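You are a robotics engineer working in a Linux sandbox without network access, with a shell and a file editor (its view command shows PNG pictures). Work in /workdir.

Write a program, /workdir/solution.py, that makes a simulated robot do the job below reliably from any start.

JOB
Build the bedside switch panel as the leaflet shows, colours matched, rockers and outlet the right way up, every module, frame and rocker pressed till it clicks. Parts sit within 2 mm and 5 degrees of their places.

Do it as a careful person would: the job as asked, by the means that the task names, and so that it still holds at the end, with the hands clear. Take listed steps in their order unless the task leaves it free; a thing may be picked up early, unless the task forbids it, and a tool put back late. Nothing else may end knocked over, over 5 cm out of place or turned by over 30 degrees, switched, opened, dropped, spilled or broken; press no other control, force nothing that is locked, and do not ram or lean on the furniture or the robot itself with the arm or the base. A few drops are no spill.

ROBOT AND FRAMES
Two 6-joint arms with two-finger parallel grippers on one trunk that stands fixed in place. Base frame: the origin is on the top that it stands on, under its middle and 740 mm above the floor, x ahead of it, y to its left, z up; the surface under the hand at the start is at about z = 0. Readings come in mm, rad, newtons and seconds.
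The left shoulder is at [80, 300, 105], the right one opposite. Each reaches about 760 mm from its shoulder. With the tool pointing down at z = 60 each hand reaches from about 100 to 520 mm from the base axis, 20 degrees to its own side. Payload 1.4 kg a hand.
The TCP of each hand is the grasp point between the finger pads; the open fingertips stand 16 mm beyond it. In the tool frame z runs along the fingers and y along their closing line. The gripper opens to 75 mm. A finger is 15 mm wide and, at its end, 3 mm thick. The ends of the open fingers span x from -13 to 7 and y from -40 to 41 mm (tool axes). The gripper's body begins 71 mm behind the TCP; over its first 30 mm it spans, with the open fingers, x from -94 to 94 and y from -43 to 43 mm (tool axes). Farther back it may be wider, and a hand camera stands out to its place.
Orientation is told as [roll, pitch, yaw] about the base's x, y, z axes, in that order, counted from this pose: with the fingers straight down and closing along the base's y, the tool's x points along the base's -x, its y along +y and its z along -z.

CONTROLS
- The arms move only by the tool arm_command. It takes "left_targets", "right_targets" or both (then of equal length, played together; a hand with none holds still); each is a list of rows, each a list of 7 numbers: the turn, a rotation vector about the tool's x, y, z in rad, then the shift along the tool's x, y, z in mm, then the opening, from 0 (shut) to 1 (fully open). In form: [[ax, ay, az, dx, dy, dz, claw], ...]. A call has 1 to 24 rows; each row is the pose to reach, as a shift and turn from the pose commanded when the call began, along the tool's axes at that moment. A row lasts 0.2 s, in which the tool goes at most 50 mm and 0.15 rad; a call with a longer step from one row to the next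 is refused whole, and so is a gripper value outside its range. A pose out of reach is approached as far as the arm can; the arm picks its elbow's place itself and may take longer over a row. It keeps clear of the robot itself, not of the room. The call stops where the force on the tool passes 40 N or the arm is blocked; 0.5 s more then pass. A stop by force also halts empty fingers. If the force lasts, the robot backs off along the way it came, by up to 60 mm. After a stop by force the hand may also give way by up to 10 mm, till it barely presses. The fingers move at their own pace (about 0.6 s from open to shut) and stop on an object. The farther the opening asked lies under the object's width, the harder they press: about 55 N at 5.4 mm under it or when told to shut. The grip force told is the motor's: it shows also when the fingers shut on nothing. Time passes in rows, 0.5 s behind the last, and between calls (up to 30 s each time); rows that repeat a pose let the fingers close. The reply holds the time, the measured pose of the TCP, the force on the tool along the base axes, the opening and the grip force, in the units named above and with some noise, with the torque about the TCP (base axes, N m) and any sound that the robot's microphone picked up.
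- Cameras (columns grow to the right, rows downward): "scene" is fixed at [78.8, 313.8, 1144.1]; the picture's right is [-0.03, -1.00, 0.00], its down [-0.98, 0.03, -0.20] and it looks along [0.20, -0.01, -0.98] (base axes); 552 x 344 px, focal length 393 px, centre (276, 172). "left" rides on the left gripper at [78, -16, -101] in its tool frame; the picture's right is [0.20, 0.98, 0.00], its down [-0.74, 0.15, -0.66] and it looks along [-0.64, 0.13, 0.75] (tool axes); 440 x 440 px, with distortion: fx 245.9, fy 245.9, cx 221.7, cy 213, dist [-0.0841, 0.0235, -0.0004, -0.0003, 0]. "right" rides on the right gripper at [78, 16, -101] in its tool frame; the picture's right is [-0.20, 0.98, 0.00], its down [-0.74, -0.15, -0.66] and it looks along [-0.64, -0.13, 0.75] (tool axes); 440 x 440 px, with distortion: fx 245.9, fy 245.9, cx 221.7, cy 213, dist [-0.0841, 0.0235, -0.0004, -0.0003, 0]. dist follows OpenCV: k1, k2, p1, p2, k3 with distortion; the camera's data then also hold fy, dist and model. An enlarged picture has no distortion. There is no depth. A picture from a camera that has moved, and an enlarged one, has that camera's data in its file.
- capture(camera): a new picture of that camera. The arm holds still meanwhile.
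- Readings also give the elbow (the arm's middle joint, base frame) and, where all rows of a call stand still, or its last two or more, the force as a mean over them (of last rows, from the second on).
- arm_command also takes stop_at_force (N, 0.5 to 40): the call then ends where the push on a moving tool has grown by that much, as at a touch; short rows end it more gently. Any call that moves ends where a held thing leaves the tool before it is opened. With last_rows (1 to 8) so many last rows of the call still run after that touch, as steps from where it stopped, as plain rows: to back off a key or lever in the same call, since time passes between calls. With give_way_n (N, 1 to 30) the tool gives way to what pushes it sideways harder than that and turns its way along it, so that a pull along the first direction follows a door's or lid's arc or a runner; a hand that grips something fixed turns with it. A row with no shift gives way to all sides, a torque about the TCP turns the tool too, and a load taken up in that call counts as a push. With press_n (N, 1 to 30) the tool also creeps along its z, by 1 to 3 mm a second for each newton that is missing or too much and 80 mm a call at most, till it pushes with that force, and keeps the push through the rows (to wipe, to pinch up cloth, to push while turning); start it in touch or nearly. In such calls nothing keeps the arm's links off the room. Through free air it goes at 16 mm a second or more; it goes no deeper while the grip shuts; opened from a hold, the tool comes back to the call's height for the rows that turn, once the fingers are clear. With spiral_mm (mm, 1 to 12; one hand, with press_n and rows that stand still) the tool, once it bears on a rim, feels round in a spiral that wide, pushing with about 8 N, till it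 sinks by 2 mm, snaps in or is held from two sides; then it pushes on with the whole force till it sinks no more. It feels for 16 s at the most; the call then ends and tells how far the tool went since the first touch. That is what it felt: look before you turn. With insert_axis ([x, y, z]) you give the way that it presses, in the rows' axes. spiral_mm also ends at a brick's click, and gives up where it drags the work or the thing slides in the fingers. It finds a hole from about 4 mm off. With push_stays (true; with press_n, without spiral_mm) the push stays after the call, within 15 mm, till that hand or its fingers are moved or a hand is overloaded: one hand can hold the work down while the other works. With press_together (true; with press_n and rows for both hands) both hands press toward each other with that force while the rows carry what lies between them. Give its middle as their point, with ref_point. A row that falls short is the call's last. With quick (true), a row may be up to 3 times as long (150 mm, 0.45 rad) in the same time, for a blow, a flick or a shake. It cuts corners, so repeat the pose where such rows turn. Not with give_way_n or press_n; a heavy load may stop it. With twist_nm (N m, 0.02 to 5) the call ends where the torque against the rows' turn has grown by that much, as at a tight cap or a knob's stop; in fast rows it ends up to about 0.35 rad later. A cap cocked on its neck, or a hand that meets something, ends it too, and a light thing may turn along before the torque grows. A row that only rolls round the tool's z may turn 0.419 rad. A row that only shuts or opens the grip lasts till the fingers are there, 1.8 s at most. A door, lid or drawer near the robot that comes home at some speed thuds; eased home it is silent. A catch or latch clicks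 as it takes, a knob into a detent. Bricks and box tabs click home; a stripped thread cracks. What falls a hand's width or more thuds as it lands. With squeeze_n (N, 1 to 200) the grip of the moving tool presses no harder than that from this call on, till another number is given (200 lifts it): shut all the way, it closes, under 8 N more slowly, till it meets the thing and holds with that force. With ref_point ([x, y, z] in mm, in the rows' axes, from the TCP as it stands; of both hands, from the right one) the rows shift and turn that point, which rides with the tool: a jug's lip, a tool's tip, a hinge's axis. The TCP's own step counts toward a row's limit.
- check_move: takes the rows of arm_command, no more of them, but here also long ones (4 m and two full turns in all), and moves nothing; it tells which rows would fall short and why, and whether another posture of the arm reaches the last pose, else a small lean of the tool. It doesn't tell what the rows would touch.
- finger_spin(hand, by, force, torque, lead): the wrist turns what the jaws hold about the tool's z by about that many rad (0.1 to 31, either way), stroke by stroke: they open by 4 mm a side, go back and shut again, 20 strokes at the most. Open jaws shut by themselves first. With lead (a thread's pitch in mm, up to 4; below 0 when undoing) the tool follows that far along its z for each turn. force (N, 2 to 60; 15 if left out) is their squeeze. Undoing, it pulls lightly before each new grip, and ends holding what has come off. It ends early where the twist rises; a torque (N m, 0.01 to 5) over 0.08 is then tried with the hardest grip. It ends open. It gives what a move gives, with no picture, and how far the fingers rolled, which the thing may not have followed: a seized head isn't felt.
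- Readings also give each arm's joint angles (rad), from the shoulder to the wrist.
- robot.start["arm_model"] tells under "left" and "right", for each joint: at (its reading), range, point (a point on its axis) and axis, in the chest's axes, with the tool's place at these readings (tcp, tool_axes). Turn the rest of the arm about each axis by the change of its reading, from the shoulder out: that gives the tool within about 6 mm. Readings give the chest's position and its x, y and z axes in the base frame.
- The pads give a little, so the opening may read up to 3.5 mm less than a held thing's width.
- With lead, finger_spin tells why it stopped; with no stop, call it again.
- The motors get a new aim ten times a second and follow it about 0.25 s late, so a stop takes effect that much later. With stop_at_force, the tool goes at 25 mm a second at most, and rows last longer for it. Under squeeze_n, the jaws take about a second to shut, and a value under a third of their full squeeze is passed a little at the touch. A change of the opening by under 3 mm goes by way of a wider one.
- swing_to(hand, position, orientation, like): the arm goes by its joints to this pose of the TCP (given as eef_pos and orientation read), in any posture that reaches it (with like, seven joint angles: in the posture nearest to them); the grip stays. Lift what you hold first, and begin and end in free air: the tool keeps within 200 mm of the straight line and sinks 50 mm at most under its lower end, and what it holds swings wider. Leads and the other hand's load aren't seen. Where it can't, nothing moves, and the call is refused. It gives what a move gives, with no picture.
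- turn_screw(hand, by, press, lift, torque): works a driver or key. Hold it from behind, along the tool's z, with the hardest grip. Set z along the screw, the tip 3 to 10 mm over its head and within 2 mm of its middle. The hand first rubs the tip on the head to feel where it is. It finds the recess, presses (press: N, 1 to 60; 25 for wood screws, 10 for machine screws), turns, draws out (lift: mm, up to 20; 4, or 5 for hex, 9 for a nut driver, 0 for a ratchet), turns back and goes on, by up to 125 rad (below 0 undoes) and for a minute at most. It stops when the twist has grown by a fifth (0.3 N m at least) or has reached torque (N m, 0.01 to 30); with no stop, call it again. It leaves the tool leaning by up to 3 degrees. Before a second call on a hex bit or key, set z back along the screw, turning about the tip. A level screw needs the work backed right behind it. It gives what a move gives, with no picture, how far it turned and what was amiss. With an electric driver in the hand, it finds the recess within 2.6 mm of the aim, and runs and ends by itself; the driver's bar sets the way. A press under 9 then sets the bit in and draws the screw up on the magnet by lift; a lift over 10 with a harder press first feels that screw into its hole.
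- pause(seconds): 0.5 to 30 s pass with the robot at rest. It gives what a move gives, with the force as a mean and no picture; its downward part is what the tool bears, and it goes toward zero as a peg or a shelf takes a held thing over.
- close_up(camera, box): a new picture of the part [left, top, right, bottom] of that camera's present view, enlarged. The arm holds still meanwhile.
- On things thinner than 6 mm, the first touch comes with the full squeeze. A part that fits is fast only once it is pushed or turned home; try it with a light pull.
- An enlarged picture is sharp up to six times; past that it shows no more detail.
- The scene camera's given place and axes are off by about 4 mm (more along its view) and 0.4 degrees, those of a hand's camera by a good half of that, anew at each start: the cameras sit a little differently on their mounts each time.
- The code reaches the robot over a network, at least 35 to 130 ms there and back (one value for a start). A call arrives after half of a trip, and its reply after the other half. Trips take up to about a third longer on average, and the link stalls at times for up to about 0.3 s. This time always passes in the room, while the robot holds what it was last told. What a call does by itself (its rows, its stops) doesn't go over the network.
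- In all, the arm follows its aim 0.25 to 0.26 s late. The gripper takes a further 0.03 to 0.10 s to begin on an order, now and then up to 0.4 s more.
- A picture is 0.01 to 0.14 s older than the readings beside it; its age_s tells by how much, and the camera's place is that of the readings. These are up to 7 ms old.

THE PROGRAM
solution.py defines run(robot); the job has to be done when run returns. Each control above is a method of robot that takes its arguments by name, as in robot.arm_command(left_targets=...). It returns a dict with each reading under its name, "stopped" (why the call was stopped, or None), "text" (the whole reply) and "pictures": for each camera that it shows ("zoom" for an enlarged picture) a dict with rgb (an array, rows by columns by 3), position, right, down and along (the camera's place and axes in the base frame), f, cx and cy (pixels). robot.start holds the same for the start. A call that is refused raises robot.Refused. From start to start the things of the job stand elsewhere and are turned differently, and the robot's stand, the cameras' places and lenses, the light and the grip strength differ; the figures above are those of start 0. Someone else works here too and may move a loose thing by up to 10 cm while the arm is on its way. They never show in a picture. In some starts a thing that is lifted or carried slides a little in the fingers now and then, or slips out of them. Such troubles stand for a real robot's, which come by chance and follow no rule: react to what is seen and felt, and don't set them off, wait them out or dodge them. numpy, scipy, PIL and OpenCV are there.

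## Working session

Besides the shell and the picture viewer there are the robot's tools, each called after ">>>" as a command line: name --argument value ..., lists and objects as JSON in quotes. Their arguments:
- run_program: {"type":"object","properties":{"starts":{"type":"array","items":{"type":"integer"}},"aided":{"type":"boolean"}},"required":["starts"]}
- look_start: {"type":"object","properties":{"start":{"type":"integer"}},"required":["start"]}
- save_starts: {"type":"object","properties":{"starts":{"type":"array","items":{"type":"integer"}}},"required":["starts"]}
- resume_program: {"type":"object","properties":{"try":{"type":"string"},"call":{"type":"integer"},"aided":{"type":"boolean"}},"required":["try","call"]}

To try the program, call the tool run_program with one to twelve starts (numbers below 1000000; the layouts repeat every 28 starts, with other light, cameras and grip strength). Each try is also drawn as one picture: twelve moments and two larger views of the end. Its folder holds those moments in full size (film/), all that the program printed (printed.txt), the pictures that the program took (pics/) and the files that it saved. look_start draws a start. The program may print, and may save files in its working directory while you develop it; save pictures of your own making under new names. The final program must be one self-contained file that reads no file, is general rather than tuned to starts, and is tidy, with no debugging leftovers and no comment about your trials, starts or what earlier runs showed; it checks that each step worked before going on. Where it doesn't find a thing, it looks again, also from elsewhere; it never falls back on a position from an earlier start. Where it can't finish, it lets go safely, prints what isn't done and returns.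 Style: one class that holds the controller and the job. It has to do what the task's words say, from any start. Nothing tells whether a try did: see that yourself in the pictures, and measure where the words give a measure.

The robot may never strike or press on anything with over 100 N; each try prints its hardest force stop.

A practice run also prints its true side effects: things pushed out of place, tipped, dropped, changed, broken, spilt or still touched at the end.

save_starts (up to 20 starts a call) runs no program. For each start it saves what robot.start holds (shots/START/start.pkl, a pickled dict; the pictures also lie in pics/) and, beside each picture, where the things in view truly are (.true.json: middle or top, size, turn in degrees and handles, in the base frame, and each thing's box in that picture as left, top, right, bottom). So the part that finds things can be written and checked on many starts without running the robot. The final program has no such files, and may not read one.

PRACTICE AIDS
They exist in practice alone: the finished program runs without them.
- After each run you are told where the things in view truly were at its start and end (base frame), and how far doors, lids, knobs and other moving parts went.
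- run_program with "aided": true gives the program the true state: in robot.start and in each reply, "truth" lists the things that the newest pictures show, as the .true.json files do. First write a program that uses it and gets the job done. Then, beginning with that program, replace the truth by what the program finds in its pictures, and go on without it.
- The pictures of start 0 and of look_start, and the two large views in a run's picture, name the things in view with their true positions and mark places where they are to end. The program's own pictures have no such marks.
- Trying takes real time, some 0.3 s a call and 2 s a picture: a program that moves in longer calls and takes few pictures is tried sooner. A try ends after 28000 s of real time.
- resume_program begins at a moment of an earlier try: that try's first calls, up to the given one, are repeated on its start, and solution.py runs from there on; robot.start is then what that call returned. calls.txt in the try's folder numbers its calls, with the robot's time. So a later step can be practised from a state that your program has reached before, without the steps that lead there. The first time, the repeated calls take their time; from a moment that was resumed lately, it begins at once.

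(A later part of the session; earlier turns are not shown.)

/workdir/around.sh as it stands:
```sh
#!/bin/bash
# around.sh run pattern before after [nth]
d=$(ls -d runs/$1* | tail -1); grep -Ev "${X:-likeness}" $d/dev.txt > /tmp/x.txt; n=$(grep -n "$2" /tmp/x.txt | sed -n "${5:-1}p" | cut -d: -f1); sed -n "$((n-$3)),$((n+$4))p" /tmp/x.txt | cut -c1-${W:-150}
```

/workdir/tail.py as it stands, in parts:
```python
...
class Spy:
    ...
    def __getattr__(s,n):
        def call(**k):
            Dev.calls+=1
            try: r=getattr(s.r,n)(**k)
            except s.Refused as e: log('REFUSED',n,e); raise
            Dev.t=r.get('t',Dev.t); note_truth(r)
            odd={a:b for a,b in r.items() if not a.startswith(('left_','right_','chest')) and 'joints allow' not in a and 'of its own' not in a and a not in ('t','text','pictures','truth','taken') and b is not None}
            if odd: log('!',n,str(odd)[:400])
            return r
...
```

>>> run_program --starts '[35,36,41,48,54,50,37,38,39,40]' --aided true

```text
start 35: the program ran to its end; ended at 1336 s after 483 calls; force stops 0; side effects: none; picture: runs/023_start35/film.png
truly, at the start (base frame, mm): switch box middle [278.0, 320.0, 26.0], turned -88.0 degrees; red switch module middle [260.0, 591.0, 18.0], turned -112.0 degrees; do-not-disturb rocker middle [399.0, -28.0, 5.0], turned 61.0 degrees; green switch module middle [547.0, 676.0, 18.0], turned 88.0 degrees; make-up-room rocker middle [153.0, 140.0, 5.0], turned -86.0 degrees; blue switch module middle [479.0, 569.0, 18.0], turned 77.0 degrees; bed lamp rocker middle [322.0, -29.0, 5.0], turned -86.0 degrees; yellow switch module middle [145.0, 605.0, 18.0], turned -106.0 degrees; desk lamp rocker middle [375.0, 97.0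, 5.0], turned -86.0 degrees; grey switch module middle [412.0, 580.0, 18.0], turned -85.0 degrees; master rocker middle [496.0, 44.0, 5.0], turned 9.0 degrees; outlet module middle [340.0, 662.0, 18.0], turned 165.0 degrees; cover frame middle [465.0, 487.0, 6.0], turned -103.0 degrees; cover frame middle [432.0, 363.0, 6.0], turned 173.0 degrees; cover frame middle [461.0, 250.0, 6.0], turned -90.0 degrees; cover frame middle [459.0, 146.0, 6.0], turned -1.0 degrees
truly, at the end (base frame, mm): switch box middle [279.0, 320.0, 26.0], turned -88.0 degrees; do-not-disturb rocker middle [274.0, 460.0, 65.0], turned -89.0 degrees; green switch module middle [275.0, 438.0, 46.0], turned -88.0 degrees; make-up-room rocker middle [275.0, 438.0, 65.0], turned -88.0 degrees; blue switch module middle [277.0, 374.0, 46.0], turned 92.0 degrees; bed lamp rocker middle [277.0, 374.0, 65.0], turned -88.0 degrees; desk lamp rocker middle [278.0, 352.0, 65.0], turned -89.0 degrees; grey switch module middle [280.0, 277.0, 46.0], turned 91.0 degrees; master rocker middle [280.0, 277.0, 65.0], turned -89.0 degrees; outlet module middle [282.0, 191.0, 46.0], turned -88.0 degrees; cover frame middle [275.0, 449.0, 58.0], turned -88.0 degrees; cover frame middle [277.0, 363.0, 58.0], turned 2.0 degrees; cover frame middle [280.0, 277.0, 58.0], turned -88.0 degrees; cover frame middle [282.0, 191.0, 58.0], turned 1.0 degrees; shampoo bottle middle [252.0, -195.0, 65.0], turned -90.0 degrees; conditioner bottle middle [332.0, -195.0, 65.0], turned -90.0 degrees
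The panel is built.

start 36: the program ran to its end; ended at 1402 s after 496 calls; force stops 0; side effects: none; picture: runs/023_start36/film.png
truly, at the start (base frame, mm): switch box middle [286.0, 13.0, 26.0], turned -91.0 degrees; red switch module middle [159.0, 169.0, 18.0], turned 8.0 degrees; do-not-disturb rocker middle [447.0, -261.0, 5.0], turned 79.0 degrees; green switch module middle [420.0, 378.0, 18.0], turned -173.0 degrees; make-up-room rocker middle [87.0, -79.0, 5.0], turned 128.0 degrees; blue switch module middle [461.0, 271.0, 18.0], turned -93.0 degrees; yellow switch module middle [178.0, 258.0, 18.0], turned -69.0 degrees; desk lamp rocker middle [237.0, -271.0, 5.0], turned -82.0 degrees; grey switch module middle [341.0, 256.0, 18.0], turned -145.0 degrees; master rocker middle [431.0, -325.0, 5.0], turned 81.0 degrees; outlet module middle [316.0, 371.0, 18.0], turned -115.0 degrees; cover frame middle [437.0, 187.0, 6.0], turned -83.0 degrees; cover frame middle [458.0, 72.0, 6.0], turned 175.0 degrees; cover frame middle [455.0, -34.0, 6.0], turned -85.0 degrees; cover frame middle [457.0, -187.0, 6.0], turned -2.0 degrees; drip grid middle [322.0, -423.0, 13.0], turned 0.0 degrees
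truly, at the end (base frame, mm): switch box middle [286.0, 13.0, 26.0], turned -91.0 degrees; red switch module middle [289.0, 153.0, 46.0], turned -91.0 degrees; do-not-disturb rocker middle [289.0, 153.0, 65.0], turned -91.0 degrees; green switch module middle [289.0, 130.0, 46.0], turned 89.0 degrees; make-up-room rocker middle [289.0, 130.0, 65.0], turned -92.0 degrees; blue switch module middle [287.0, 67.0, 46.0], turned 89.0 degrees; bed lamp rocker middle [287.0, 67.0, 65.0], turned -92.0 degrees; yellow switch module middle [287.0, 44.0, 46.0], turned 89.0 degrees; desk lamp rocker middle [287.0, 44.0, 65.0], turned -91.0 degrees; grey switch module middle [285.0, -30.0, 46.0], turned -91.0 degrees; master rocker middle [285.0, -30.0, 65.0], turned -91.0 degrees; outlet module middle [283.0, -116.0, 46.0], turned -91.0 degrees; cover frame middle [289.0, 142.0, 58.0], turned 179.0 degrees; cover frame middle [287.0, 56.0, 58.0], turned 178.0 degrees; cover frame middle [285.0, -30.0, 58.0], turned -91.0 degrees; cover frame middle [283.0, -116.0, 58.0], turned -1.0 degrees
yellow module: left arm: stopped in row 9 (left hand): the held thing left the tool; the commanded pose is now the measured one
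The panel is built.

start 41: the program ran to its end; ended at 710 s after 238 calls; force stops 0; side effects: none; picture: runs/023_start41/film.png
truly, at the start (base frame, mm): switch box middle [285.0, 119.0, 26.0], turned -92.0 degrees; red switch module middle [235.0, 358.0, 18.0], turned 33.0 degrees; do-not-disturb rocker middle [381.0, -266.0, 5.0], turned 113.0 degrees; green switch module middle [441.0, 461.0, 18.0], turned -73.0 degrees; make-up-room rocker middle [297.0, -189.0, 5.0], turned -53.0 degrees; blue switch module middle [455.0, 363.0, 18.0], turned 62.0 degrees; bed lamp rocker middle [250.0, -127.0, 5.0], turned 100.0 degrees; yellow switch module middle [66.0, 477.0, 18.0], turned 128.0 degrees; desk lamp rocker middle [355.0, -153.0, 5.0], turned -166.0 degrees; grey switch module middle [355.0, 402.0, 18.0], turned -83.0 degrees; master rocker middle [554.0, -148.0, 5.0], turned 111.0 degrees; outlet module middle [285.0, 473.0, 18.0], turned 81.0 degrees; cover frame middle [425.0, 279.0, 6.0], turned -98.0 degrees; cover frame middle [437.0, 168.0, 6.0], turned -90.0 degrees; cover frame middle [440.0, 53.0, 6.0], turned 116.0 degrees; cover frame middle [437.0, -62.0, 6.0], turned -90.0 degrees
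truly, at the end (base frame, mm): switch box middle [285.0, 119.0, 26.0], turned -92.0 degrees; red switch module middle [289.0, 259.0, 46.0], turned 88.0 degrees; do-not-disturb rocker middle [381.0, -266.0, 5.0], turned 113.0 degrees; green switch module middle [288.0, 236.0, 46.0], turned 88.0 degrees; make-up-room rocker middle [297.0, -189.0, 5.0], turned -53.0 degrees; blue switch module middle [286.0, 173.0, 46.0], turned -92.0 degrees; bed lamp rocker middle [250.0, -127.0, 5.0], turned 100.0 degrees; yellow switch module middle [66.0, 477.0, 18.0], turned 128.0 degrees; desk lamp rocker middle [355.0, -153.0, 5.0], turned -166.0 degrees; grey switch module middle [355.0, 402.0, 18.0], turned -83.0 degrees; master rocker middle [554.0, -148.0, 5.0], turned 111.0 degrees; outlet module middle [285.0, 473.0, 18.0], turned 81.0 degrees; cover frame middle [425.0, 279.0, 6.0], turned -98.0 degrees; cover frame middle [437.0, 168.0, 6.0], turned -90.0 degrees; cover frame middle [440.0, 53.0, 6.0], turned 116.0 degrees; cover frame middle [437.0, -62.0, 6.0], turned -90.0 degrees
yellow module: it is nowhere to be seen
yellow module: it is nowhere to be seen
yellow module: it is nowhere to be seen
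yellow module: it is nowhere to be seen
yellow module: it is nowhere to be seen
yellow module: it is nowhere to be seen
Not done: yellow module, grey module, outlet, frame 1, frame 2, frame 3, frame 4, red rocker, green rocker, blue rocker, yellow rocker, grey rocker

start 48: the program ran to its end; ended at 1027 s after 379 calls; force stops 0; side effects: none; picture: runs/023_start48/film.png
truly, at the start (base frame, mm): switch box middle [270.0, 93.0, 26.0], turned -93.0 degrees; red switch module middle [240.0, 329.0, 18.0], turned -115.0 degrees; do-not-disturb rocker middle [373.0, -268.0, 5.0], turned -149.0 degrees; green switch module middle [291.0, 389.0, 18.0], turned -78.0 degrees; make-up-room rocker middle [123.0, -5.0, 5.0], turned 77.0 degrees; blue switch module middle [575.0, 361.0, 18.0], turned 0.0 degrees; bed lamp rocker middle [85.0, -177.0, 5.0], turned -163.0 degrees; desk lamp rocker middle [283.0, -178.0, 5.0], turned -31.0 degrees; grey switch module middle [354.0, 348.0, 18.0], turned -94.0 degrees; master rocker middle [477.0, -178.0, 5.0], turned -91.0 degrees; outlet module middle [430.0, 411.0, 18.0], turned -119.0 degrees; cover frame middle [437.0, 282.0, 6.0], turned -90.0 degrees; cover frame middle [436.0, 180.0, 6.0], turned -90.0 degrees; cover frame middle [430.0, 61.0, 6.0], turned -101.0 degrees; cover frame middle [412.0, -63.0, 6.0], turned -92.0 degrees; body wash bottle middle [412.0, -395.0, 65.0], turned -90.0 degrees
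truly, at the end (base frame, mm): switch box middle [270.0, 93.0, 26.0], turned -93.0 degrees; red switch module middle [277.0, 233.0, 46.0], turned 87.0 degrees; do-not-disturb rocker middle [277.0, 233.0, 65.0], turned -93.0 degrees; green switch module middle [276.0, 210.0, 46.0], turned 87.0 degrees; make-up-room rocker middle [276.0, 210.0, 65.0], turned -93.0 degrees; blue switch module middle [273.0, 147.0, 46.0], turned -93.0 degrees; bed lamp rocker middle [85.0, -177.0, 5.0], turned -163.0 degrees; yellow switch module middle [272.0, 124.0, 46.0], turned 87.0 degrees; desk lamp rocker middle [283.0, -178.0, 5.0], turned -31.0 degrees; grey switch module middle [268.0, 50.0, 46.0], turned 87.0 degrees; master rocker middle [477.0, -178.0, 5.0], turned -91.0 degrees; outlet module middle [264.0, -36.0, 46.0], turned -93.0 degrees; cover frame middle [277.0, 222.0, 58.0], turned -93.0 degrees; cover frame middle [273.0, 136.0, 58.0], turned 87.0 degrees; cover frame middle [268.0, 50.0, 58.0], turned 87.0 degrees; cover frame middle [264.0, -36.0, 58.0], turned -93.0 degrees
blue rocker: left arm: stopped in row 24 (left hand): the arm was blocked (arm near the robot's body); the commanded pose is now the measured one
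blue rocker: left arm: left hand out of reach, approached as far as the arm can
blue rocker: left arm: left hand out of reach, approached as far as the arm can
blue rocker: right arm: right hand out of reach, approached as far as the arm can
blue rocker: left arm: left hand out of reach, approached as far as the arm can
blue rocker: left arm: left hand out of reach, approached as far as the arm can
Not done: blue rocker, yellow rocker, grey rocker

start 54: the program ran to its end; ended at 1551 s after 584 calls; force stops 0; side effects: none; picture: runs/023_start54/film.png
truly, at the start (base frame, mm): switch box middle [275.0, 103.0, 26.0], turned -92.0 degrees; red switch module middle [245.0, 337.0, 18.0], turned -72.0 degrees; do-not-disturb rocker middle [328.0, -221.0, 5.0], turned -173.0 degrees; green switch module middle [557.0, 350.0, 18.0], turned 166.0 degrees; make-up-room rocker middle [98.0, -25.0, 5.0], turned 4.0 degrees; blue switch module middle [450.0, 377.0, 18.0], turned -114.0 degrees; bed lamp rocker middle [103.0, -162.0, 5.0], turned 24.0 degrees; yellow switch module middle [202.0, 448.0, 18.0], turned -123.0 degrees; grey switch module middle [277.0, 400.0, 18.0], turned -105.0 degrees; master rocker middle [396.0, -227.0, 5.0], turned 16.0 degrees; outlet module middle [303.0, 482.0, 18.0], turned -81.0 degrees; cover frame middle [472.0, 289.0, 6.0], turned -162.0 degrees; cover frame middle [411.0, 160.0, 6.0], turned -6.0 degrees; cover frame middle [437.0, 39.0, 6.0], turned -87.0 degrees; cover frame middle [434.0, -77.0, 6.0], turned -76.0 degrees; body wash bottle middle [412.0, -395.0, 65.0], turned -90.0 degrees
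truly, at the end (base frame, mm): switch box middle [275.0, 103.0, 26.0], turned -92.0 degrees; red switch module middle [279.0, 244.0, 46.0], turned 88.0 degrees; do-not-disturb rocker middle [279.0, 244.0, 65.0], turned -91.0 degrees; green switch module middle [278.0, 221.0, 46.0], turned -92.0 degrees; make-up-room rocker middle [278.0, 221.0, 65.0], turned -91.0 degrees; blue switch module middle [276.0, 158.0, 46.0], turned 88.0 degrees; bed lamp rocker middle [276.0, 158.0, 65.0], turned -92.0 degrees; yellow switch module middle [275.0, 135.0, 46.0], turned 88.0 degrees; desk lamp rocker middle [275.0, 135.0, 65.0], turned -90.0 degrees; grey switch module middle [273.0, 60.0, 46.0], turned 88.0 degrees; master rocker middle [273.0, 60.0, 65.0], turned -92.0 degrees; outlet module middle [271.0, -25.0, 46.0], turned -92.0 degrees; cover frame middle [279.0, 232.0, 58.0], turned 179.0 degrees; cover frame middle [276.0, 146.0, 58.0], turned -91.0 degrees; cover frame middle [273.0, 60.0, 58.0], turned 178.0 degrees; cover frame middle [271.0, -25.0, 58.0], turned -92.0 degrees
blue rocker: left arm: left hand out of reach, approached as far as the arm can
blue rocker: left arm: left hand out of reach, approached as far as the arm can
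blue rocker: left arm: left hand out of reach, approached as far as the arm can
yellow rocker: left arm: left hand out of reach, approached as far as the arm can
The panel is built.

start 50: the program ran to its end; ended at 1734 s after 624 calls; force stops 0; side effects: none; picture: runs/023_start50/film.png
truly, at the start (base frame, mm): switch box middle [290.0, 10.0, 26.0], turned -90.0 degrees; red switch module middle [139.0, 186.0, 18.0], turned -176.0 degrees; do-not-disturb rocker middle [305.0, -316.0, 5.0], turned 145.0 degrees; green switch module middle [574.0, 297.0, 18.0], turned 115.0 degrees; make-up-room rocker middle [271.0, -229.0, 5.0], turned 165.0 degrees; blue switch module middle [353.0, 253.0, 18.0], turned -94.0 degrees; bed lamp rocker middle [234.0, -338.0, 5.0], turned 145.0 degrees; yellow switch module middle [145.0, 326.0, 18.0], turned -55.0 degrees; desk lamp rocker middle [383.0, -221.0, 5.0], turned 4.0 degrees; grey switch module middle [397.0, 164.0, 18.0], turned -94.0 degrees; master rocker middle [446.0, -281.0, 5.0], turned 143.0 degrees; outlet module middle [468.0, 386.0, 18.0], turned 152.0 degrees; cover frame middle [481.0, 198.0, 6.0], turned -93.0 degrees; cover frame middle [458.0, 64.0, 6.0], turned 113.0 degrees; cover frame middle [423.0, -59.0, 6.0], turned -93.0 degrees; cover frame middle [457.0, -168.0, 6.0], turned -96.0 degrees
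truly, at the end (base frame, mm): switch box middle [290.0, 10.0, 26.0], turned -90.0 degrees; do-not-disturb rocker middle [290.0, 150.0, 65.0], turned -90.0 degrees; make-up-room rocker middle [290.0, 127.0, 65.0], turned -90.0 degrees; bed lamp rocker middle [290.0, 64.0, 65.0], turned -90.0 degrees; yellow switch module middle [290.0, 41.0, 46.0], turned 90.0 degrees; desk lamp rocker middle [290.0, 41.0, 65.0], turned -90.0 degrees; grey switch module middle [290.0, -33.0, 46.0], turned -90.0 degrees; master rocker middle [290.0, -33.0, 65.0], turned -90.0 degrees; outlet module middle [289.0, -119.0, 46.0], turned -90.0 degrees; cover frame middle [290.0, 139.0, 58.0], turned 89.0 degrees; cover frame middle [290.0, 53.0, 58.0], turned 0.0 degrees; cover frame middle [290.0, -33.0, 58.0], turned -90.0 degrees; cover frame middle [289.0, -119.0, 58.0], turned -180.0 degrees; shampoo bottle middle [252.0, -495.0, 65.0], turned -90.0 degrees; drip grid middle [322.0, -423.0, 13.0], turned 0.0 degrees; conditioner bottle middle [332.0, -495.0, 65.0], turned -90.0 degrees
yellow rocker: left arm: left hand out of reach, approached as far as the arm can
The panel is built.

start 37: the program ran to its end; ended at 1531 s after 581 calls; force stops 0; side effects: none; picture: runs/023_start37/film.png
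truly, at the start (base frame, mm): switch box middle [282.0, 317.0, 26.0], turned -99.0 degrees; do-not-disturb rocker middle [335.0, -23.0, 5.0], turned 136.0 degrees; green switch module middle [416.0, 680.0, 18.0], turned -63.0 degrees; make-up-room rocker middle [247.0, 37.0, 5.0], turned -11.0 degrees; blue switch module middle [518.0, 597.0, 18.0], turned -97.0 degrees; bed lamp rocker middle [170.0, 47.0, 5.0], turned 5.0 degrees; yellow switch module middle [136.0, 633.0, 18.0], turned -69.0 degrees; desk lamp rocker middle [317.0, 69.0, 5.0], turned 33.0 degrees; grey switch module middle [323.0, 563.0, 18.0], turned -173.0 degrees; master rocker middle [452.0, 20.0, 5.0], turned -70.0 degrees; outlet module middle [287.0, 630.0, 18.0], turned -6.0 degrees; cover frame middle [441.0, 491.0, 6.0], turned -89.0 degrees; cover frame middle [434.0, 380.0, 6.0], turned -90.0 degrees; cover frame middle [433.0, 246.0, 6.0], turned -86.0 degrees; cover frame middle [436.0, 144.0, 6.0], turned -90.0 degrees; brown pump head middle [411.0, -270.0, 9.0], turned -90.0 degrees
truly, at the end (base frame, mm): switch box middle [282.0, 317.0, 26.0], turned -99.0 degrees; do-not-disturb rocker middle [303.0, 456.0, 65.0], turned -99.0 degrees; green switch module middle [300.0, 433.0, 46.0], turned 81.0 degrees; make-up-room rocker middle [300.0, 433.0, 65.0], turned -99.0 degrees; blue switch module middle [290.0, 371.0, 46.0], turned 81.0 degrees; bed lamp rocker middle [291.0, 371.0, 65.0], turned -99.0 degrees; desk lamp rocker middle [287.0, 348.0, 65.0], turned -100.0 degrees; grey switch module middle [276.0, 275.0, 46.0], turned 81.0 degrees; master rocker middle [276.0, 275.0, 65.0], turned -99.0 degrees; outlet module middle [263.0, 189.0, 46.0], turned -99.0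 degrees; cover frame middle [302.0, 445.0, 58.0], turned -99.0 degrees; cover frame middle [289.0, 359.0, 58.0], turned -99.0 degrees; cover frame middle [276.0, 274.0, 58.0], turned 172.0 degrees; cover frame middle [263.0, 189.0, 58.0], turned -98.0 degrees; shampoo bottle middle [252.0, -195.0, 65.0], turned -90.0 degrees; conditioner bottle middle [332.0, -195.0, 65.0], turned -90.0 degrees
The panel is built.

start 38: the program ran to its end; ended at 1310 s after 461 calls; force stops 0; side effects: none; picture: runs/023_start38/film.png
truly, at the start (base frame, mm): switch box middle [269.0, 117.0, 26.0], turned -89.0 degrees; red switch module middle [221.0, 379.0, 18.0], turned -99.0 degrees; do-not-disturb rocker middle [328.0, -230.0, 5.0], turned 80.0 degrees; green switch module middle [471.0, 422.0, 18.0], turned -163.0 degrees; make-up-room rocker middle [210.0, -121.0, 5.0], turned 110.0 degrees; blue switch module middle [407.0, 380.0, 18.0], turned -87.0 degrees; bed lamp rocker middle [226.0, -226.0, 5.0], turned -72.0 degrees; desk lamp rocker middle [281.0, -166.0, 5.0], turned -160.0 degrees; grey switch module middle [325.0, 365.0, 18.0], turned -107.0 degrees; master rocker middle [452.0, -190.0, 5.0], turned -110.0 degrees; outlet module middle [366.0, 454.0, 18.0], turned -91.0 degrees; cover frame middle [422.0, 292.0, 6.0], turned -85.0 degrees; cover frame middle [399.0, 166.0, 6.0], turned -97.0 degrees; cover frame middle [457.0, 50.0, 6.0], turned -90.0 degrees; cover frame middle [439.0, -72.0, 6.0], turned -86.0 degrees; body wash bottle middle [412.0, -395.0, 65.0], turned -90.0 degrees
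truly, at the end (base frame, mm): switch box middle [269.0, 117.0, 26.0], turned -89.0 degrees; red switch module middle [266.0, 258.0, 46.0], turned 91.0 degrees; do-not-disturb rocker middle [266.0, 258.0, 65.0], turned -88.0 degrees; green switch module middle [267.0, 235.0, 46.0], turned 91.0 degrees; make-up-room rocker middle [267.0, 235.0, 65.0], turned -90.0 degrees; blue switch module middle [268.0, 172.0, 46.0], turned 92.0 degrees; bed lamp rocker middle [268.0, 172.0, 65.0], turned -88.0 degrees; yellow switch module middle [269.0, 149.0, 46.0], turned -89.0 degrees; desk lamp rocker middle [269.0, 149.0, 65.0], turned -89.0 degrees; grey switch module middle [270.0, 74.0, 46.0], turned 91.0 degrees; master rocker middle [270.0, 74.0, 65.0], turned -89.0 degrees; outlet module middle [272.0, -12.0, 46.0], turned -89.0 degrees; cover frame middle [266.0, 246.0, 58.0], turned -179.0 degrees; cover frame middle [268.0, 160.0, 58.0], turned 91.0 degrees; cover frame middle [270.0, 74.0, 58.0], turned -89.0 degrees; cover frame middle [272.0, -12.0, 58.0], turned -89.0 degrees
The panel is built.

start 39: the program ran to its end; ended at 1266 s after 455 calls; force stops 0; side effects: none; picture: runs/023_start39/film.png
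truly, at the start (base frame, mm): switch box middle [294.0, 302.0, 26.0], turned -90.0 degrees; red switch module middle [82.0, 455.0, 18.0], turned 169.0 degrees; do-not-disturb rocker middle [221.0, -62.0, 5.0], turned 9.0 degrees; green switch module middle [347.0, 584.0, 18.0], turned -15.0 degrees; make-up-room rocker middle [171.0, 101.0, 5.0], turned 126.0 degrees; blue switch module middle [483.0, 569.0, 18.0], turned -28.0 degrees; bed lamp rocker middle [288.0, -4.0, 5.0], turned 152.0 degrees; yellow switch module middle [293.0, 566.0, 18.0], turned 6.0 degrees; desk lamp rocker middle [242.0, 67.0, 5.0], turned -128.0 degrees; grey switch module middle [206.0, 584.0, 18.0], turned 29.0 degrees; master rocker middle [423.0, -27.0, 5.0], turned -114.0 degrees; outlet module middle [343.0, 679.0, 18.0], turned -95.0 degrees; cover frame middle [480.0, 479.0, 6.0], turned -90.0 degrees; cover frame middle [434.0, 377.0, 6.0], turned -88.0 degrees; cover frame middle [450.0, 243.0, 6.0], turned 94.0 degrees; cover frame middle [443.0, 131.0, 6.0], turned -86.0 degrees
truly, at the end (base frame, mm): switch box middle [294.0, 302.0, 26.0], turned -90.0 degrees; red switch module middle [293.0, 443.0, 46.0], turned 90.0 degrees; make-up-room rocker middle [294.0, 420.0, 65.0], turned -89.0 degrees; bed lamp rocker middle [293.0, 357.0, 65.0], turned -90.0 degrees; desk lamp rocker middle [294.0, 334.0, 65.0], turned -89.0 degrees; grey switch module middle [294.0, 259.0, 46.0], turned -90.0 degrees; master rocker middle [294.0, 259.0, 65.0], turned -91.0 degrees; outlet module middle [294.0, 173.0, 46.0], turned -90.0 degrees; cover frame middle [294.0, 431.0, 58.0], turned -90.0 degrees; cover frame middle [294.0, 345.0, 58.0], turned -180.0 degrees; cover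 frame middle [294.0, 259.0, 58.0], turned 0.0 degrees; cover frame middle [294.0, 173.0, 58.0], turned -180.0 degrees; shampoo bottle middle [252.0, -195.0, 65.0], turned -90.0 degrees; conditioner bottle middle [332.0, -195.0, 65.0], turned -90.0 degrees; white pump head middle [251.0, -270.0, 9.0], turned -90.0 degrees; green pump head middle [331.0, -270.0, 9.0], turned -90.0 degrees
The panel is built.

start 40: the program ran to its end; ended at 442 s after 158 calls; force stops 0; side effects: none; picture: runs/023_start40/film.png
truly, at the start (base frame, mm): switch box middle [297.0, 110.0, 26.0], turned -90.0 degrees; red switch module middle [189.0, 397.0, 18.0], turned 87.0 degrees; do-not-disturb rocker middle [368.0, -244.0, 5.0], turned -72.0 degrees; green switch module middle [455.0, 450.0, 18.0], turned -105.0 degrees; make-up-room rocker middle [121.0, -71.0, 5.0], turned -129.0 degrees; blue switch module middle [478.0, 361.0, 18.0], turned 95.0 degrees; bed lamp rocker middle [243.0, -169.0, 5.0], turned 22.0 degrees; yellow switch module middle [100.0, 474.0, 18.0], turned -8.0 degrees; desk lamp rocker middle [312.0, -167.0, 5.0], turned 115.0 degrees; grey switch module middle [328.0, 383.0, 18.0], turned -95.0 degrees; master rocker middle [465.0, -173.0, 5.0], turned -74.0 degrees; outlet module middle [335.0, 451.0, 18.0], turned -90.0 degrees; cover frame middle [451.0, 281.0, 6.0], turned -75.0 degrees; cover frame middle [460.0, 163.0, 6.0], turned -96.0 degrees; cover frame middle [437.0, 53.0, 6.0], turned -90.0 degrees; cover frame middle [450.0, -63.0, 6.0], turned 61.0 degrees
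truly, at the end (base frame, mm): switch box middle [297.0, 110.0, 26.0], turned -90.0 degrees; red switch module middle [297.0, 250.0, 46.0], turned -90.0 degrees; do-not-disturb rocker middle [368.0, -244.0, 5.0], turned -72.0 degrees; green switch module middle [297.0, 228.0, 46.0], turned 90.0 degrees; make-up-room rocker middle [121.0, -71.0, 5.0], turned -129.0 degrees; blue switch module middle [297.0, 164.0, 46.0], turned -90.0 degrees; bed lamp rocker middle [243.0, -169.0, 5.0], turned 22.0 degrees; yellow switch module middle [101.0, 473.0, 18.0], turned -8.0 degrees; desk lamp rocker middle [312.0, -167.0, 5.0], turned 115.0 degrees; grey switch module middle [328.0, 383.0, 18.0], turned -95.0 degrees; master rocker middle [465.0, -173.0, 5.0], turned -74.0 degrees; outlet module middle [335.0, 451.0, 18.0], turned -90.0 degrees; cover frame middle [451.0, 281.0, 6.0], turned -75.0 degrees; cover frame middle [460.0, 163.0, 6.0], turned -96.0 degrees; cover frame middle [437.0, 53.0, 6.0], turned -90.0 degrees; cover frame middle [450.0, -63.0, 6.0], turned 61.0 degrees
yellow module: left arm: left hand out of reach, approached as far as the arm can
yellow module: left arm: left hand out of reach, approached as far as the arm can
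yellow module: left arm: left hand out of reach, approached as far as the arm can
yellow module: left arm: left hand out of reach, approached as far as the arm can
yellow module: left arm: left hand out of reach, approached as far as the arm can
yellow module: left arm: left hand out of reach, approached as far as the arm can
Not done: yellow module, grey module, outlet, frame 1, frame 2, frame 3, frame 4, red rocker, green rocker, blue rocker, yellow rocker, grey rocker
```

```bash
cd /workdir && cp -r src old/src_023; export X='likeness|fit v'; ./around.sh 023_start40 "out of reach" 14 40; echo; ./around.sh 023_start48 "blocked" 24 40
```

```text
 126   361   travelled left [ 0.73  0.18  0.66 -0.37  0.48 -0.79] [119. 473.  58.]
 127   361   look v41 left f 576
 127   361   recognise yellow module 2.02 (102 475 3 -8deg up 1.00) err 1.8 1.4 0.1deg foot 0 tilt 0
 127   361   note yellow module 2.02 (102 476 0 -8deg up 1.00) err 1.6 1.7 0.1deg foot 0 tilt 0
 128   367   settled miss [ 0.1 -0.1  0.3] [-0.   0.2 -0.1]
 129   369   stroke to h 0.0 F 0.8: at [ 0.8  0.5 -0.7] [ 0.3 -0.7  0.2] force [0.6, -1.0, 0.9] w 64.7
 130   371   grip 0 -> 43.7
 130   371   lose yellow module [101.82 475.38  20.67]
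 131   373   stroke to h 24.0 F 0.0: at [ 0.5  0.7 22.7] [ 0.1 -0.1  0.2] force [0.7, 0.1, -0.1] w 43.7
 132   373   look v42 left f 442
 132   373   held off [2.  0.2 0.2] [0.3 1.8 0.2]
 132   373 deliver left
 132   373   free_spot left .
 132   373   put_down left (170 106 -0) (170 106 -0)
 135   388     ! arm_command {'left hand out of reach, approached as far as the arm can': "row 7 (row 7: the arm would meet the robot's body; short by
 135   388     raised RuntimeError('left arm: left hand out of reach, approached as far as the arm can')
 135   388   raised RuntimeError('left arm: left hand out of reach, approached as far as the arm can')
 135   388 deliver left
 135   388   free_spot left .
 135   388   put_down left (170 106 -0) (170 106 -0)
 135   388     resync left
 137   393     ! arm_command {'left hand out of reach, approached as far as the arm can': "row 9 (row 9: the arm would meet the robot's body; short by
 137   393     raised RuntimeError('left arm: left hand out of reach, approached as far as the arm can')
 137   393   raised RuntimeError('left arm: left hand out of reach, approached as far as the arm can')
 137   393 deliver left
 137   393   free_spot left .
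 137   393   put_down left (170 106 -0) (170 106 -0)
 137   393     resync left
 139   398     ! arm_command {'left hand out of reach, approached as far as the arm can': "row 9 (row 9: the arm would meet the robot's body; short by
 139   398     raised RuntimeError('left arm: left hand out of reach, approached as far as the arm can')
 139   398   raised RuntimeError('left arm: left hand out of reach, approached as far as the arm can')
 139   398 deliver left
 139   398   free_spot left .
 139   398   put_down left (170 106 -0) (170 106 -0)
 139   398     resync left
 141   402     ! arm_command {'left hand out of reach, approached as far as the arm can': "row 9 (row 9: the arm would meet the robot's body; short by
 141   402     raised RuntimeError('left arm: left hand out of reach, approached as far as the arm can')
 141   402   raised RuntimeError('left arm: left hand out of reach, approached as far as the arm can')
 141   402 deliver left
 141   402   free_spot left .
 141   402   put_down left (170 106 -0) (170 106 -0)
 141   402     resync left
 143   407     travelled left [-1.94 -0.41  1.09 -0.76  0.66 -1.68] [156. 109.  70.]
 144   407     look v43 left f 440
 144   407     held off [ 2.4 -0.1 -1.5] [0.1 0.6 0.2]
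 145   409     ! arm_command {'left hand out of reach, approached as far as the arm can': "row 1 (row 1: the arm would meet the robot's body; short by
 145   409     raised RuntimeError('left arm: left hand out of reach, approached as far as the arm can')
 145   409   raised RuntimeError('left arm: left hand out of reach, approached as far as the arm can')
 145   409 deliver left
 145   409   free_spot left .
 145   409   put_down left (170 106 -0) (170 106 -0)
 145   409     resync left
 147   414     travelled left [-1.96 -0.38  1.1  -0.78  0.68 -1.66] [154. 110.  71.]
 148   414     look v44 left f 438
 148   414     held off [ 2.5  0.  -1.3] [0.1 0.6 0.1]

 341   922     look v87 left f 393
 341   922     held off [-2.1  0.3  2.1] [-1.4  5.1 -0.6]
 341   922     box (273 92 0 -92deg up 1.00) err 3.5 -1.3 1.0deg foot 0 tilt 0 errs [ 0.2 -0.3  0.  -0.4  1.8  0.3  0.1  0.3] [-2. -6. -4.]
 341   922     line_up left (-118 0 60) (274 92 -1)
 343   933       settled miss [0.3 0.6 0.5] [-0.1 -0.1  0.2]
 344   933       look v88 left f 395
 344   933       held off [-1.9  0.   1.6] [-1.2  4.5 -0.5]
 346   944       settled miss [ 0.5  0.4 -0.7] [-0.  -0.1  0.2]
 347   944       look v89 left f 393
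 347   944       held off [-2.   0.3  1.6] [-1.1  4.7 -0.6]
 349   955       settled miss [-0.1  0.  -0.5] [0.  0.2 0.1]
 350   955       look v90 left f 395
 350   955       held off [-1.7 -0.2  1.8] [-1.1  4.7 -0.6]
 351   959     stroke to h 3.0 F 3.0: at [-1.5  1.1  2.5] [0.1 0.3 0. ] force [0.6, -0.8, 4.0] w 43.2
 352   961     grip 51.7 -> 51.0
 353   962     stroke to h 18.0 F 0.0: at [-0.5  0.2 16.4] [0.  0.2 0. ] force [0.1, -0.7, -1.4] w 51.0
 353   962 press green rocker 22
 353   962   approach green rocker (274 91 -1)
 355   969   settled miss [-0.6  0.2 -0.4] [-0.  -0.   0.1]
 356   972   ! arm_command {'heard': 'snap'}
 356   972   stroke to h 0.0 F 22.0: at [-2.7  3.9 -4.5] [ 1.4  0.8 -0.2] force [-1.2, -0.2, 18.4] w 22.0
 357   974   stroke to h 16.0 F 0.0: at [ 0.2  1.  13.8] [0.3 0.2 0.2] force [0.7, -0.5, -0.9] w 22.1
 357   974 take blue rocker
 357   974   way left z [ 0.  0. -1.] y [-0. -1.  0.] at [-0.  0. 20.] open 64 effort 0.5 rest 0.5
 359   980   ! arm_command {'stopped': "stopped in row 24 (left hand): the arm was blocked (arm near the robot's body); the commanded pose is now the 
 359   980   raised RuntimeError("left arm: stopped in row 24 (left hand): the arm was blocked (arm near the robot's body); the commanded pose is now 
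 359   980 take blue rocker
 359   980   way left z [ 0.  0. -1.] y [-0. -1.  0.] at [-0.  0. 20.] open 64 effort 2.8 rest 2.8
 359   980   resync left
 360   982     ! swing_to {'stops so far': 1}
 361   983   ! arm_command {'stops so far': 1}
 362   985   ! arm_command {'left hand out of reach, approached as far as the arm can': "row 7 (row 7: the arm would meet the robot's body; short by 5
 362   985   raised RuntimeError('left arm: left hand out of reach, approached as far as the arm can')
 362   985 take blue rocker
 362   985   way left z [ 0.2  -0.   -0.98] y [-0. -1.  0.] at [-3.  0. 20.] open 64 effort 4.8 rest 4.2
 362   985   resync left
 363   986     ! swing_to {'stops so far': 1}
 364   988   ! arm_command {'stops so far': 1}
 365   990   ! arm_command {'left hand out of reach, approached as far as the arm can': "row 7 (row 7: the arm would meet the robot's body; short by 3
 365   990   raised RuntimeError('left arm: left hand out of reach, approached as far as the arm can')
 365   990 take blue rocker
 365   990   way right z [ 0.2  -0.   -0.98] y [-0. -1.  0.] at [-3.  0. 20.] open 64 effort 6.2 rest 5.6
 365   990   resync left
 366   991     ! swing_to {'stops so far': 1}
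 367   996   ! arm_command {'stops so far': 1}
 368   998   ! arm_command {'stops so far': 1}
 368   998   travelled left [ 0.   -0.45  0.12 -0.15  0.    0.  ] [246. 299. 245.]
 369  1002   ! arm_command {'right hand out of reach, approached as far as the arm can': "row 14 (row 14: the arm would meet the robot's body; short b
 369  1002   raised RuntimeError('right arm: right hand out of reach, approached as far as the arm can')
 369  1002 take blue rocker
 369  1002   way left z [ 0.  0. -1.] y [-0. -1.  0.] at [-0.  0. 20.] open 64 effort 7.3 rest 7.3
 369  1002   resync right
 370  1003     ! swing_to {'stops so far': 1}
 371  1006   ! arm_command {'stops so far': 1}
 371  1006   travelled right [ 0.   -0.45  0.12 -0.15  0.    0.  ] [ 248. -297.  249.]
 372  1012   ! arm_command {'stops so far': 1}
 373  1014   ! arm_command {'left hand out of reach, approached as far as the arm can': "row 5 (row 5: the arm would meet the robot's body; short by 6
 373  1014   raised RuntimeError('left arm: left hand out of reach, approached as far as the arm can')
 373  1014 take blue rocker
 373  1014   way left z [ 0.39 -0.   -0.92] y [-0. -1.  0.] at [-5. -0. 20.] open 64 effort 8.2 rest 7.0
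 373  1014   resync left
 374  1015     ! swing_to {'stops so far': 1}
 375  1017   ! arm_command {'stops so far': 1}
 376  1019   ! arm_command {'left hand out of reach, approached as far as the arm can': "row 10 (row 10: the arm would meet the robot's body; short by
 376  1019   raised RuntimeError('left arm: left hand out of reach, approached as far as the arm can')
```

```bash
cd /workdir && python3 stats.py 023 2>&1 | cut -c1-190 | head -90
```

```text
023_start35  426  1179   blue rocker line_up no 2
023_start36  124   316     ! arm_command {'stopped': 'stopped in row 9 (left hand): the held thing left the tool; the commanded pose is now the measured one', 'st
023_start37  535  1423   ! arm_command {'heard': 'snap, pop'}
023_start39    1     2     ! swing_to {'head pan, tilt': [0.721, 0.918]}
023_start39    2     4   ! arm_command {'head pan, tilt': [0.721, 0.918]}
023_start39    3     9   ! arm_command {'head pan, tilt': [0.721, 0.918]}
023_start39    5    11   ! arm_command {'head pan, tilt': [0.721, 0.918]}
023_start39    7    19   ! arm_command {'head pan, tilt': [0.721, 0.918]}
023_start39    8    21   ! arm_command {'head pan, tilt': [0.721, 0.918]}
023_start39   15    37   ! arm_command {'head pan, tilt': [0.721, 0.918]}
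023_start39   16    42   ! arm_command {'head pan, tilt': [0.721, 0.918]}
023_start39   17    46   ! arm_command {'head pan, tilt': [0.721, 0.918]}
023_start39   24    59   ! arm_command {'head pan, tilt': [0.721, 0.918]}
023_start39   25    64   ! arm_command {'head pan, tilt': [0.721, 0.918]}
023_start39   26    68   ! arm_command {'head pan, tilt': [0.721, 0.918]}
023_start39   31    74   ! arm_command {'head pan, tilt': [0.721, 0.918]}
023_start39   34    82   ! arm_command {'head pan, tilt': [0.721, 0.918]}
023_start39   35    85   ! arm_command {'head pan, tilt': [0.721, 0.918]}
023_start39   36    86     ! swing_to {'head pan, tilt': [0.721, 0.918]}
023_start39   37    88   ! arm_command {'head pan, tilt': [0.721, 0.918]}
023_start39   38    92   ! arm_command {'head pan, tilt': [0.721, 0.918]}
023_start39   40    94   ! arm_command {'head pan, tilt': [0.721, 0.918]}
023_start39   42    98   ! arm_command {'head pan, tilt': [0.721, 0.918]}
023_start39   45   103   ! arm_command {'head pan, tilt': [0.721, 0.918]}
023_start39   49   109   ! arm_command {'head pan, tilt': [0.721, 0.918]}
023_start39   50   113   ! arm_command {'head pan, tilt': [0.721, 0.918]}
023_start39   54   118   ! arm_command {'head pan, tilt': [0.721, 0.918]}
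023_start39   55   123   ! arm_command {'head pan, tilt': [0.721, 0.918]}
023_start39   56   124   ! arm_command {'head pan, tilt': [0.721, 0.918]}
023_start39   58   130   ! arm_command {'head pan, tilt': [0.721, 0.918]}
023_start39   59   132   ! arm_command {'head pan, tilt': [0.721, 0.918]}
023_start39   60   134   ! arm_command {'head pan, tilt': [0.721, 0.918]}
023_start39   61   136   ! arm_command {'head pan, tilt': [0.721, 0.918]}
023_start39   63   142     ! arm_command {'head pan, tilt': [0.721, 0.918]}
023_start39   64   143     ! arm_command {'head pan, tilt': [0.721, 0.918]}
023_start39   66   149       ! arm_command {'head pan, tilt': [0.721, 0.918]}
023_start39   67   154       ! arm_command {'head pan, tilt': [0.721, 0.918]}
023_start39   69   160       ! arm_command {'head pan, tilt': [0.721, 0.918]}
023_start39   70   165       ! arm_command {'head pan, tilt': [0.721, 0.918]}
023_start39   72   171       ! arm_command {'head pan, tilt': [0.721, 0.918]}
023_start39   73   176       ! arm_command {'head pan, tilt': [0.721, 0.918]}
023_start39   75   182       ! arm_command {'head pan, tilt': [0.721, 0.918]}
023_start39   76   187       ! arm_command {'head pan, tilt': [0.721, 0.918]}
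023_start39   78   191     ! arm_command {'head pan, tilt': [0.721, 0.918]}
023_start39   79   194     ! arm_command {'head pan, tilt': [0.721, 0.918], 'heard': 'snap'}
023_start39   80   196     ! arm_command {'head pan, tilt': [0.721, 0.918]}
023_start39   81   198     ! arm_command {'head pan, tilt': [0.721, 0.918]}
023_start39   82   199     ! arm_command {'head pan, tilt': [0.721, 0.918]}
023_start39   83   200   ! arm_command {'head pan, tilt': [0.721, 0.918]}
023_start39   84   205   ! arm_command {'head pan, tilt': [0.721, 0.918]}
023_start39   86   211   ! arm_command {'head pan, tilt': [0.721, 0.918]}
023_start39   87   213   ! arm_command {'head pan, tilt': [0.721, 0.918]}
023_start39   88   215   ! arm_command {'head pan, tilt': [0.721, 0.918]}
023_start39   89   217   ! arm_command {'head pan, tilt': [0.721, 0.918]}
023_start39   91   223     ! arm_command {'head pan, tilt': [0.721, 0.918]}
023_start39   93   229       ! arm_command {'head pan, tilt': [0.721, 0.918]}
023_start39   95   235       ! arm_command {'head pan, tilt': [0.721, 0.918]}
023_start39   96   240       ! arm_command {'head pan, tilt': [0.721, 0.918]}
023_start39   98   246       ! arm_command {'head pan, tilt': [0.721, 0.918]}
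023_start39   99   252       ! arm_command {'head pan, tilt': [0.721, 0.918]}
023_start39  101   257     ! arm_command {'head pan, tilt': [0.721, 0.918]}
023_start39  102   261     ! arm_command {'head pan, tilt': [0.721, 0.918], 'heard': 'snap'}
023_start39  103   262     ! arm_command {'head pan, tilt': [0.721, 0.918]}
023_start39  104   264     ! arm_command {'head pan, tilt': [0.721, 0.918]}
023_start39  105   265     ! arm_command {'head pan, tilt': [0.721, 0.918]}
023_start39  106   266   ! arm_command {'head pan, tilt': [0.721, 0.918]}
023_start39  107   270   ! arm_command {'head pan, tilt': [0.721, 0.918]}
023_start39  109   275   ! arm_command {'head pan, tilt': [0.721, 0.918]}
023_start39  110   278   ! arm_command {'head pan, tilt': [0.721, 0.918]}
023_start39  111   279   ! arm_command {'head pan, tilt': [0.721, 0.918]}
023_start39  112   281   ! arm_command {'head pan, tilt': [0.721, 0.918]}
023_start39  114   287     ! arm_command {'head pan, tilt': [0.721, 0.918]}
023_start39  115   293     ! arm_command {'head pan, tilt': [0.721, 0.918]}
023_start39  116   297     ! arm_command {'head pan, tilt': [0.721, 0.918]}
023_start39  118   303       ! arm_command {'head pan, tilt': [0.721, 0.918]}
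023_start39  119   309       ! arm_command {'head pan, tilt': [0.721, 0.918]}
023_start39  121   315       ! arm_command {'head pan, tilt': [0.721, 0.918]}
023_start39  122   320       ! arm_command {'head pan, tilt': [0.721, 0.918]}
023_start39  124   326       ! arm_command {'head pan, tilt': [0.721, 0.918]}
023_start39  126   332       ! arm_command {'head pan, tilt': [0.721, 0.918]}
023_start39  128   336     ! arm_command {'head pan, tilt': [0.721, 0.918]}
023_start39  129   340     ! arm_command {'head pan, tilt': [0.721, 0.918], 'heard': 'snap'}
023_start39  130   342     ! arm_command {'head pan, tilt': [0.721, 0.918]}
023_start39  131   344     ! arm_command {'head pan, tilt': [0.721, 0.918]}
023_start39  132   345     ! arm_command {'head pan, tilt': [0.721, 0.918]}
023_start39  133   347   ! arm_command {'head pan, tilt': [0.721, 0.918]}
023_start39  134   352   ! arm_command {'head pan, tilt': [0.721, 0.918]}
023_start39  136   357   ! arm_command {'head pan, tilt': [0.721, 0.918]}
023_start39  137   360   ! arm_command {'head pan, tilt': [0.721, 0.918]}
023_start39  138   361   ! arm_command {'head pan, tilt': [0.721, 0.918]}
```

```bash
cd /workdir && sed -i "s/('t','text','pictures','truth','taken')/('t','text','pictures','truth','taken','head pan, tilt','stops so far')/" tail.py && python3 stats.py 023 2>&1 | grep -v "head pan" | cut -c1-170 | grep -v "out of reach" | tail -40; grep -h "out of reach" runs/023_start{40,48,54,50}/dev.txt | grep '!' | cut -c90-330 | head -8; cat runs/023_start54/dev.txt | grep -Ev 'likeness|fit v' | grep -B4 "! .*out of reach" | cut -c1-150
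```

```text
023_start35  426  1179   blue rocker line_up no 2
023_start36  124   316     ! arm_command {'stopped': 'stopped in row 9 (left hand): the held thing left the tool; the commanded pose is now the measured one', 'st
023_start37  535  1423   ! arm_command {'heard': 'snap, pop'}
023_start39  409  1132   yellow rocker line_up no 2
023_start48   99   258   blue module line_up no 2
023_start50  574  1614   ! arm_command {'heard': 'snap, pop'}
held frame 134 mean [-0.1 -0.1  0.5  0.1 -0.   0.1] min [-3.7 -2.1 -1.7 -0.7 -0.7 -0.4] max [2.2 2.3 3.4 1.  0.5 0.6]
held module 283 mean [-0.5  0.1  0.3  0.   0.1  0.1] min [-6.3 -2.3 -3.1 -2.5 -2.2 -1.6] max [2.6 3.9 3.6 1.4 2.7 0.9]
held rocker 228 mean [-1.   0.1  0.9 -0.2  1.2 -0.3] min [ -4.2  -2.   -4.9  -2.3 -30.5  -1.8] max [2.7 2.7 4.5 2.2 8.6 1.6]
hover frame 32 mean [19.3  0.8 -0.7  0.1] min [17.5 -1.5 -2.5 -0.9] max [21.7  7.   1.6  2.4]
hover module 89 mean [19.6  0.7  0.4 -0.1] min [ 13.6  -4.9  -7.9 -10.4] max [22.3 12.9  8.1  1.8]
hover rocker 87 mean [20.   0.8 -0.9 -0. ] min [18.  -3.1 -4.6 -1.9] max [22.6  4.4  3.   1.6]
stroke frame h0.0 F22.0 32 mean [-0.4  0.  -2.3] min [-2.4 -4.1 -4.6] max [ 3.4  4.1 -1. ]
stroke frame h2.0 F3.0 24 mean [-0.1 -0.2  1.2] min [-1.  -1.4  0. ] max [0.8 1.3 3.3]
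stroke frame h7.0 F3.0 8 mean [ 0.  -0.2  5.7] min [-0.6 -1.1  4.1] max [0.9 1.4 7. ]
stroke module h-3.0 F3.0 16 mean [ 0.  -0.3 -0.3] min [-1.9 -5.5 -3.3] max [2.6 2.9 3.4]
stroke module h0.0 F24.0 54 mean [-0.6 -0.6 -2.9] min [-3.7 -3.4 -5.5] max [ 1.9  3.3 -0.8]
stroke module h18.0 F3.0 55 mean [ 0.  -0.2 15.7] min [-1.3 -1.8 11.5] max [ 1.6  1.4 23.2]
stroke rocker h-3.0 F3.0 22 mean [0.2 0.8 1.6] min [-3.3 -2.8 -3.6] max [3.3 5.4 7.9]
stroke rocker h0.0 F22.0 48 mean [-1.3 -0.5 -3. ] min [-2.9 -3.9 -5.5] max [4.2 4.8 1.2]
stroke rocker h0.0 F3.0 23 mean [-0.1  0.2  0.4] min [-1.6 -0.9 -2.5] max [0.8 1.5 4.1]
stroke rocker h0.0 F30.0 16 mean [-2.3  1.1 -4.3] min [-5.8 -3.  -8.5] max [-1.1  3.8 -2.4]
stroke rocker h3.0 F3.0 20 mean [-0.6  0.   1.7] min [-2.2 -1.4 -0.9] max [1.2 2.  7.5]
 "row 7 (row 7: the arm would meet the robot's body; short by 7.0 mm and 0.0 rad)"}
 "row 9 (row 9: the arm would meet the robot's body; short by 10.0 mm and 0.0 rad)"}
 "row 9 (row 9: the arm would meet the robot's body; short by 6.0 mm and 0.0 rad)"}
 "row 9 (row 9: the arm would meet the robot's body; short by 6.0 mm and 0.0 rad)"}
 "row 1 (row 1: the arm would meet the robot's body; short by 5.0 mm and 0.017 rad)"}
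 "row 1 (row 1: the arm would meet the robot's body; short by 3.0 mm and 0.0 rad)"}
row 7 (row 7: the arm would meet the robot's body; short by 5.0 mm and 0.0 rad)", 'stops so far': 1}
row 7 (row 7: the arm would meet the robot's body; short by 3.0 mm and 0.0 rad)", 'stops so far': 1}
 446  1190   travelled left [-1.39  0.71 -0.41 -0.33 -0.02  1.79] [ 109. -158.   43.]
 447  1190   look v115 left f 542
 447  1190   recognise blue rocker 1.87 (106 -166 2 25deg up 1.00) err 2.8 -3.8 0.8deg foot 0 tilt 0
 447  1190   note blue rocker 1.87 (107 -165 0 25deg up 1.00) err 3.6 -3.2 0.8deg foot 0 tilt 0
 448  1191   ! arm_command {'left hand out of reach, approached as far as the arm can': "row 3 (row 3: the arm would meet the robot's body; short by 4
--
 451  1196   travelled left [-1.39  0.74 -0.46 -0.31 -0.02  1.79] [ 107. -164.   42.]
 452  1196   look v116 left f 539
 452  1196   recognise blue rocker 1.87 (105 -166 2 25deg up 1.00) err 1.9 -3.8 0.6deg foot 0 tilt 0
 452  1196   note blue rocker 1.87 (106 -165 0 25deg up 1.00) err 2.8 -3.1 0.6deg foot 0 tilt 0
 453  1198   ! arm_command {'left hand out of reach, approached as far as the arm can': "row 3 (row 3: the arm would meet the robot's body; short by 4
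--
 456  1203   travelled left [-1.32  0.7  -0.34 -0.42 -0.22  1.72] [ 110. -164.   48.]
 457  1203   look v117 left f 571
 457  1203   recognise blue rocker 1.93 (106 -166 1 25deg up 1.00) err 2.5 -4.1 0.6deg foot 0 tilt 0
 457  1203   note blue rocker 1.93 (106 -166 0 25deg up 1.00) err 2.9 -3.7 0.6deg foot 0 tilt 0
 459  1209   ! arm_command {'left hand out of reach, approached as far as the arm can': "row 3 (row 3: the arm would meet the robot's body; short by 4
--
 512  1351   stroke to h 0.0 F 22.0: at [-2.8  4.8 -3.5] [ 1.5  1.2 -0. ] force [-0.7, -1.2, 19.3] w 22.3
 513  1353   stroke to h 16.0 F 0.0: at [ 0.2  0.7 14.5] [ 0.3  0.1 -0. ] force [-1.1, 0.4, -0.3] w 22.4
 513  1353 take yellow rocker
 513  1353   way left z [ 0.2  -0.   -0.98] y [-0. -1.  0.] at [-3.  0. 20.] open 64 effort 1.9 rest 1.2
 517  1368   ! arm_command {'left hand out of reach, approached as far as the arm can': 'row 13 (row 13: the arm would meet the other arm; short by 8.
```

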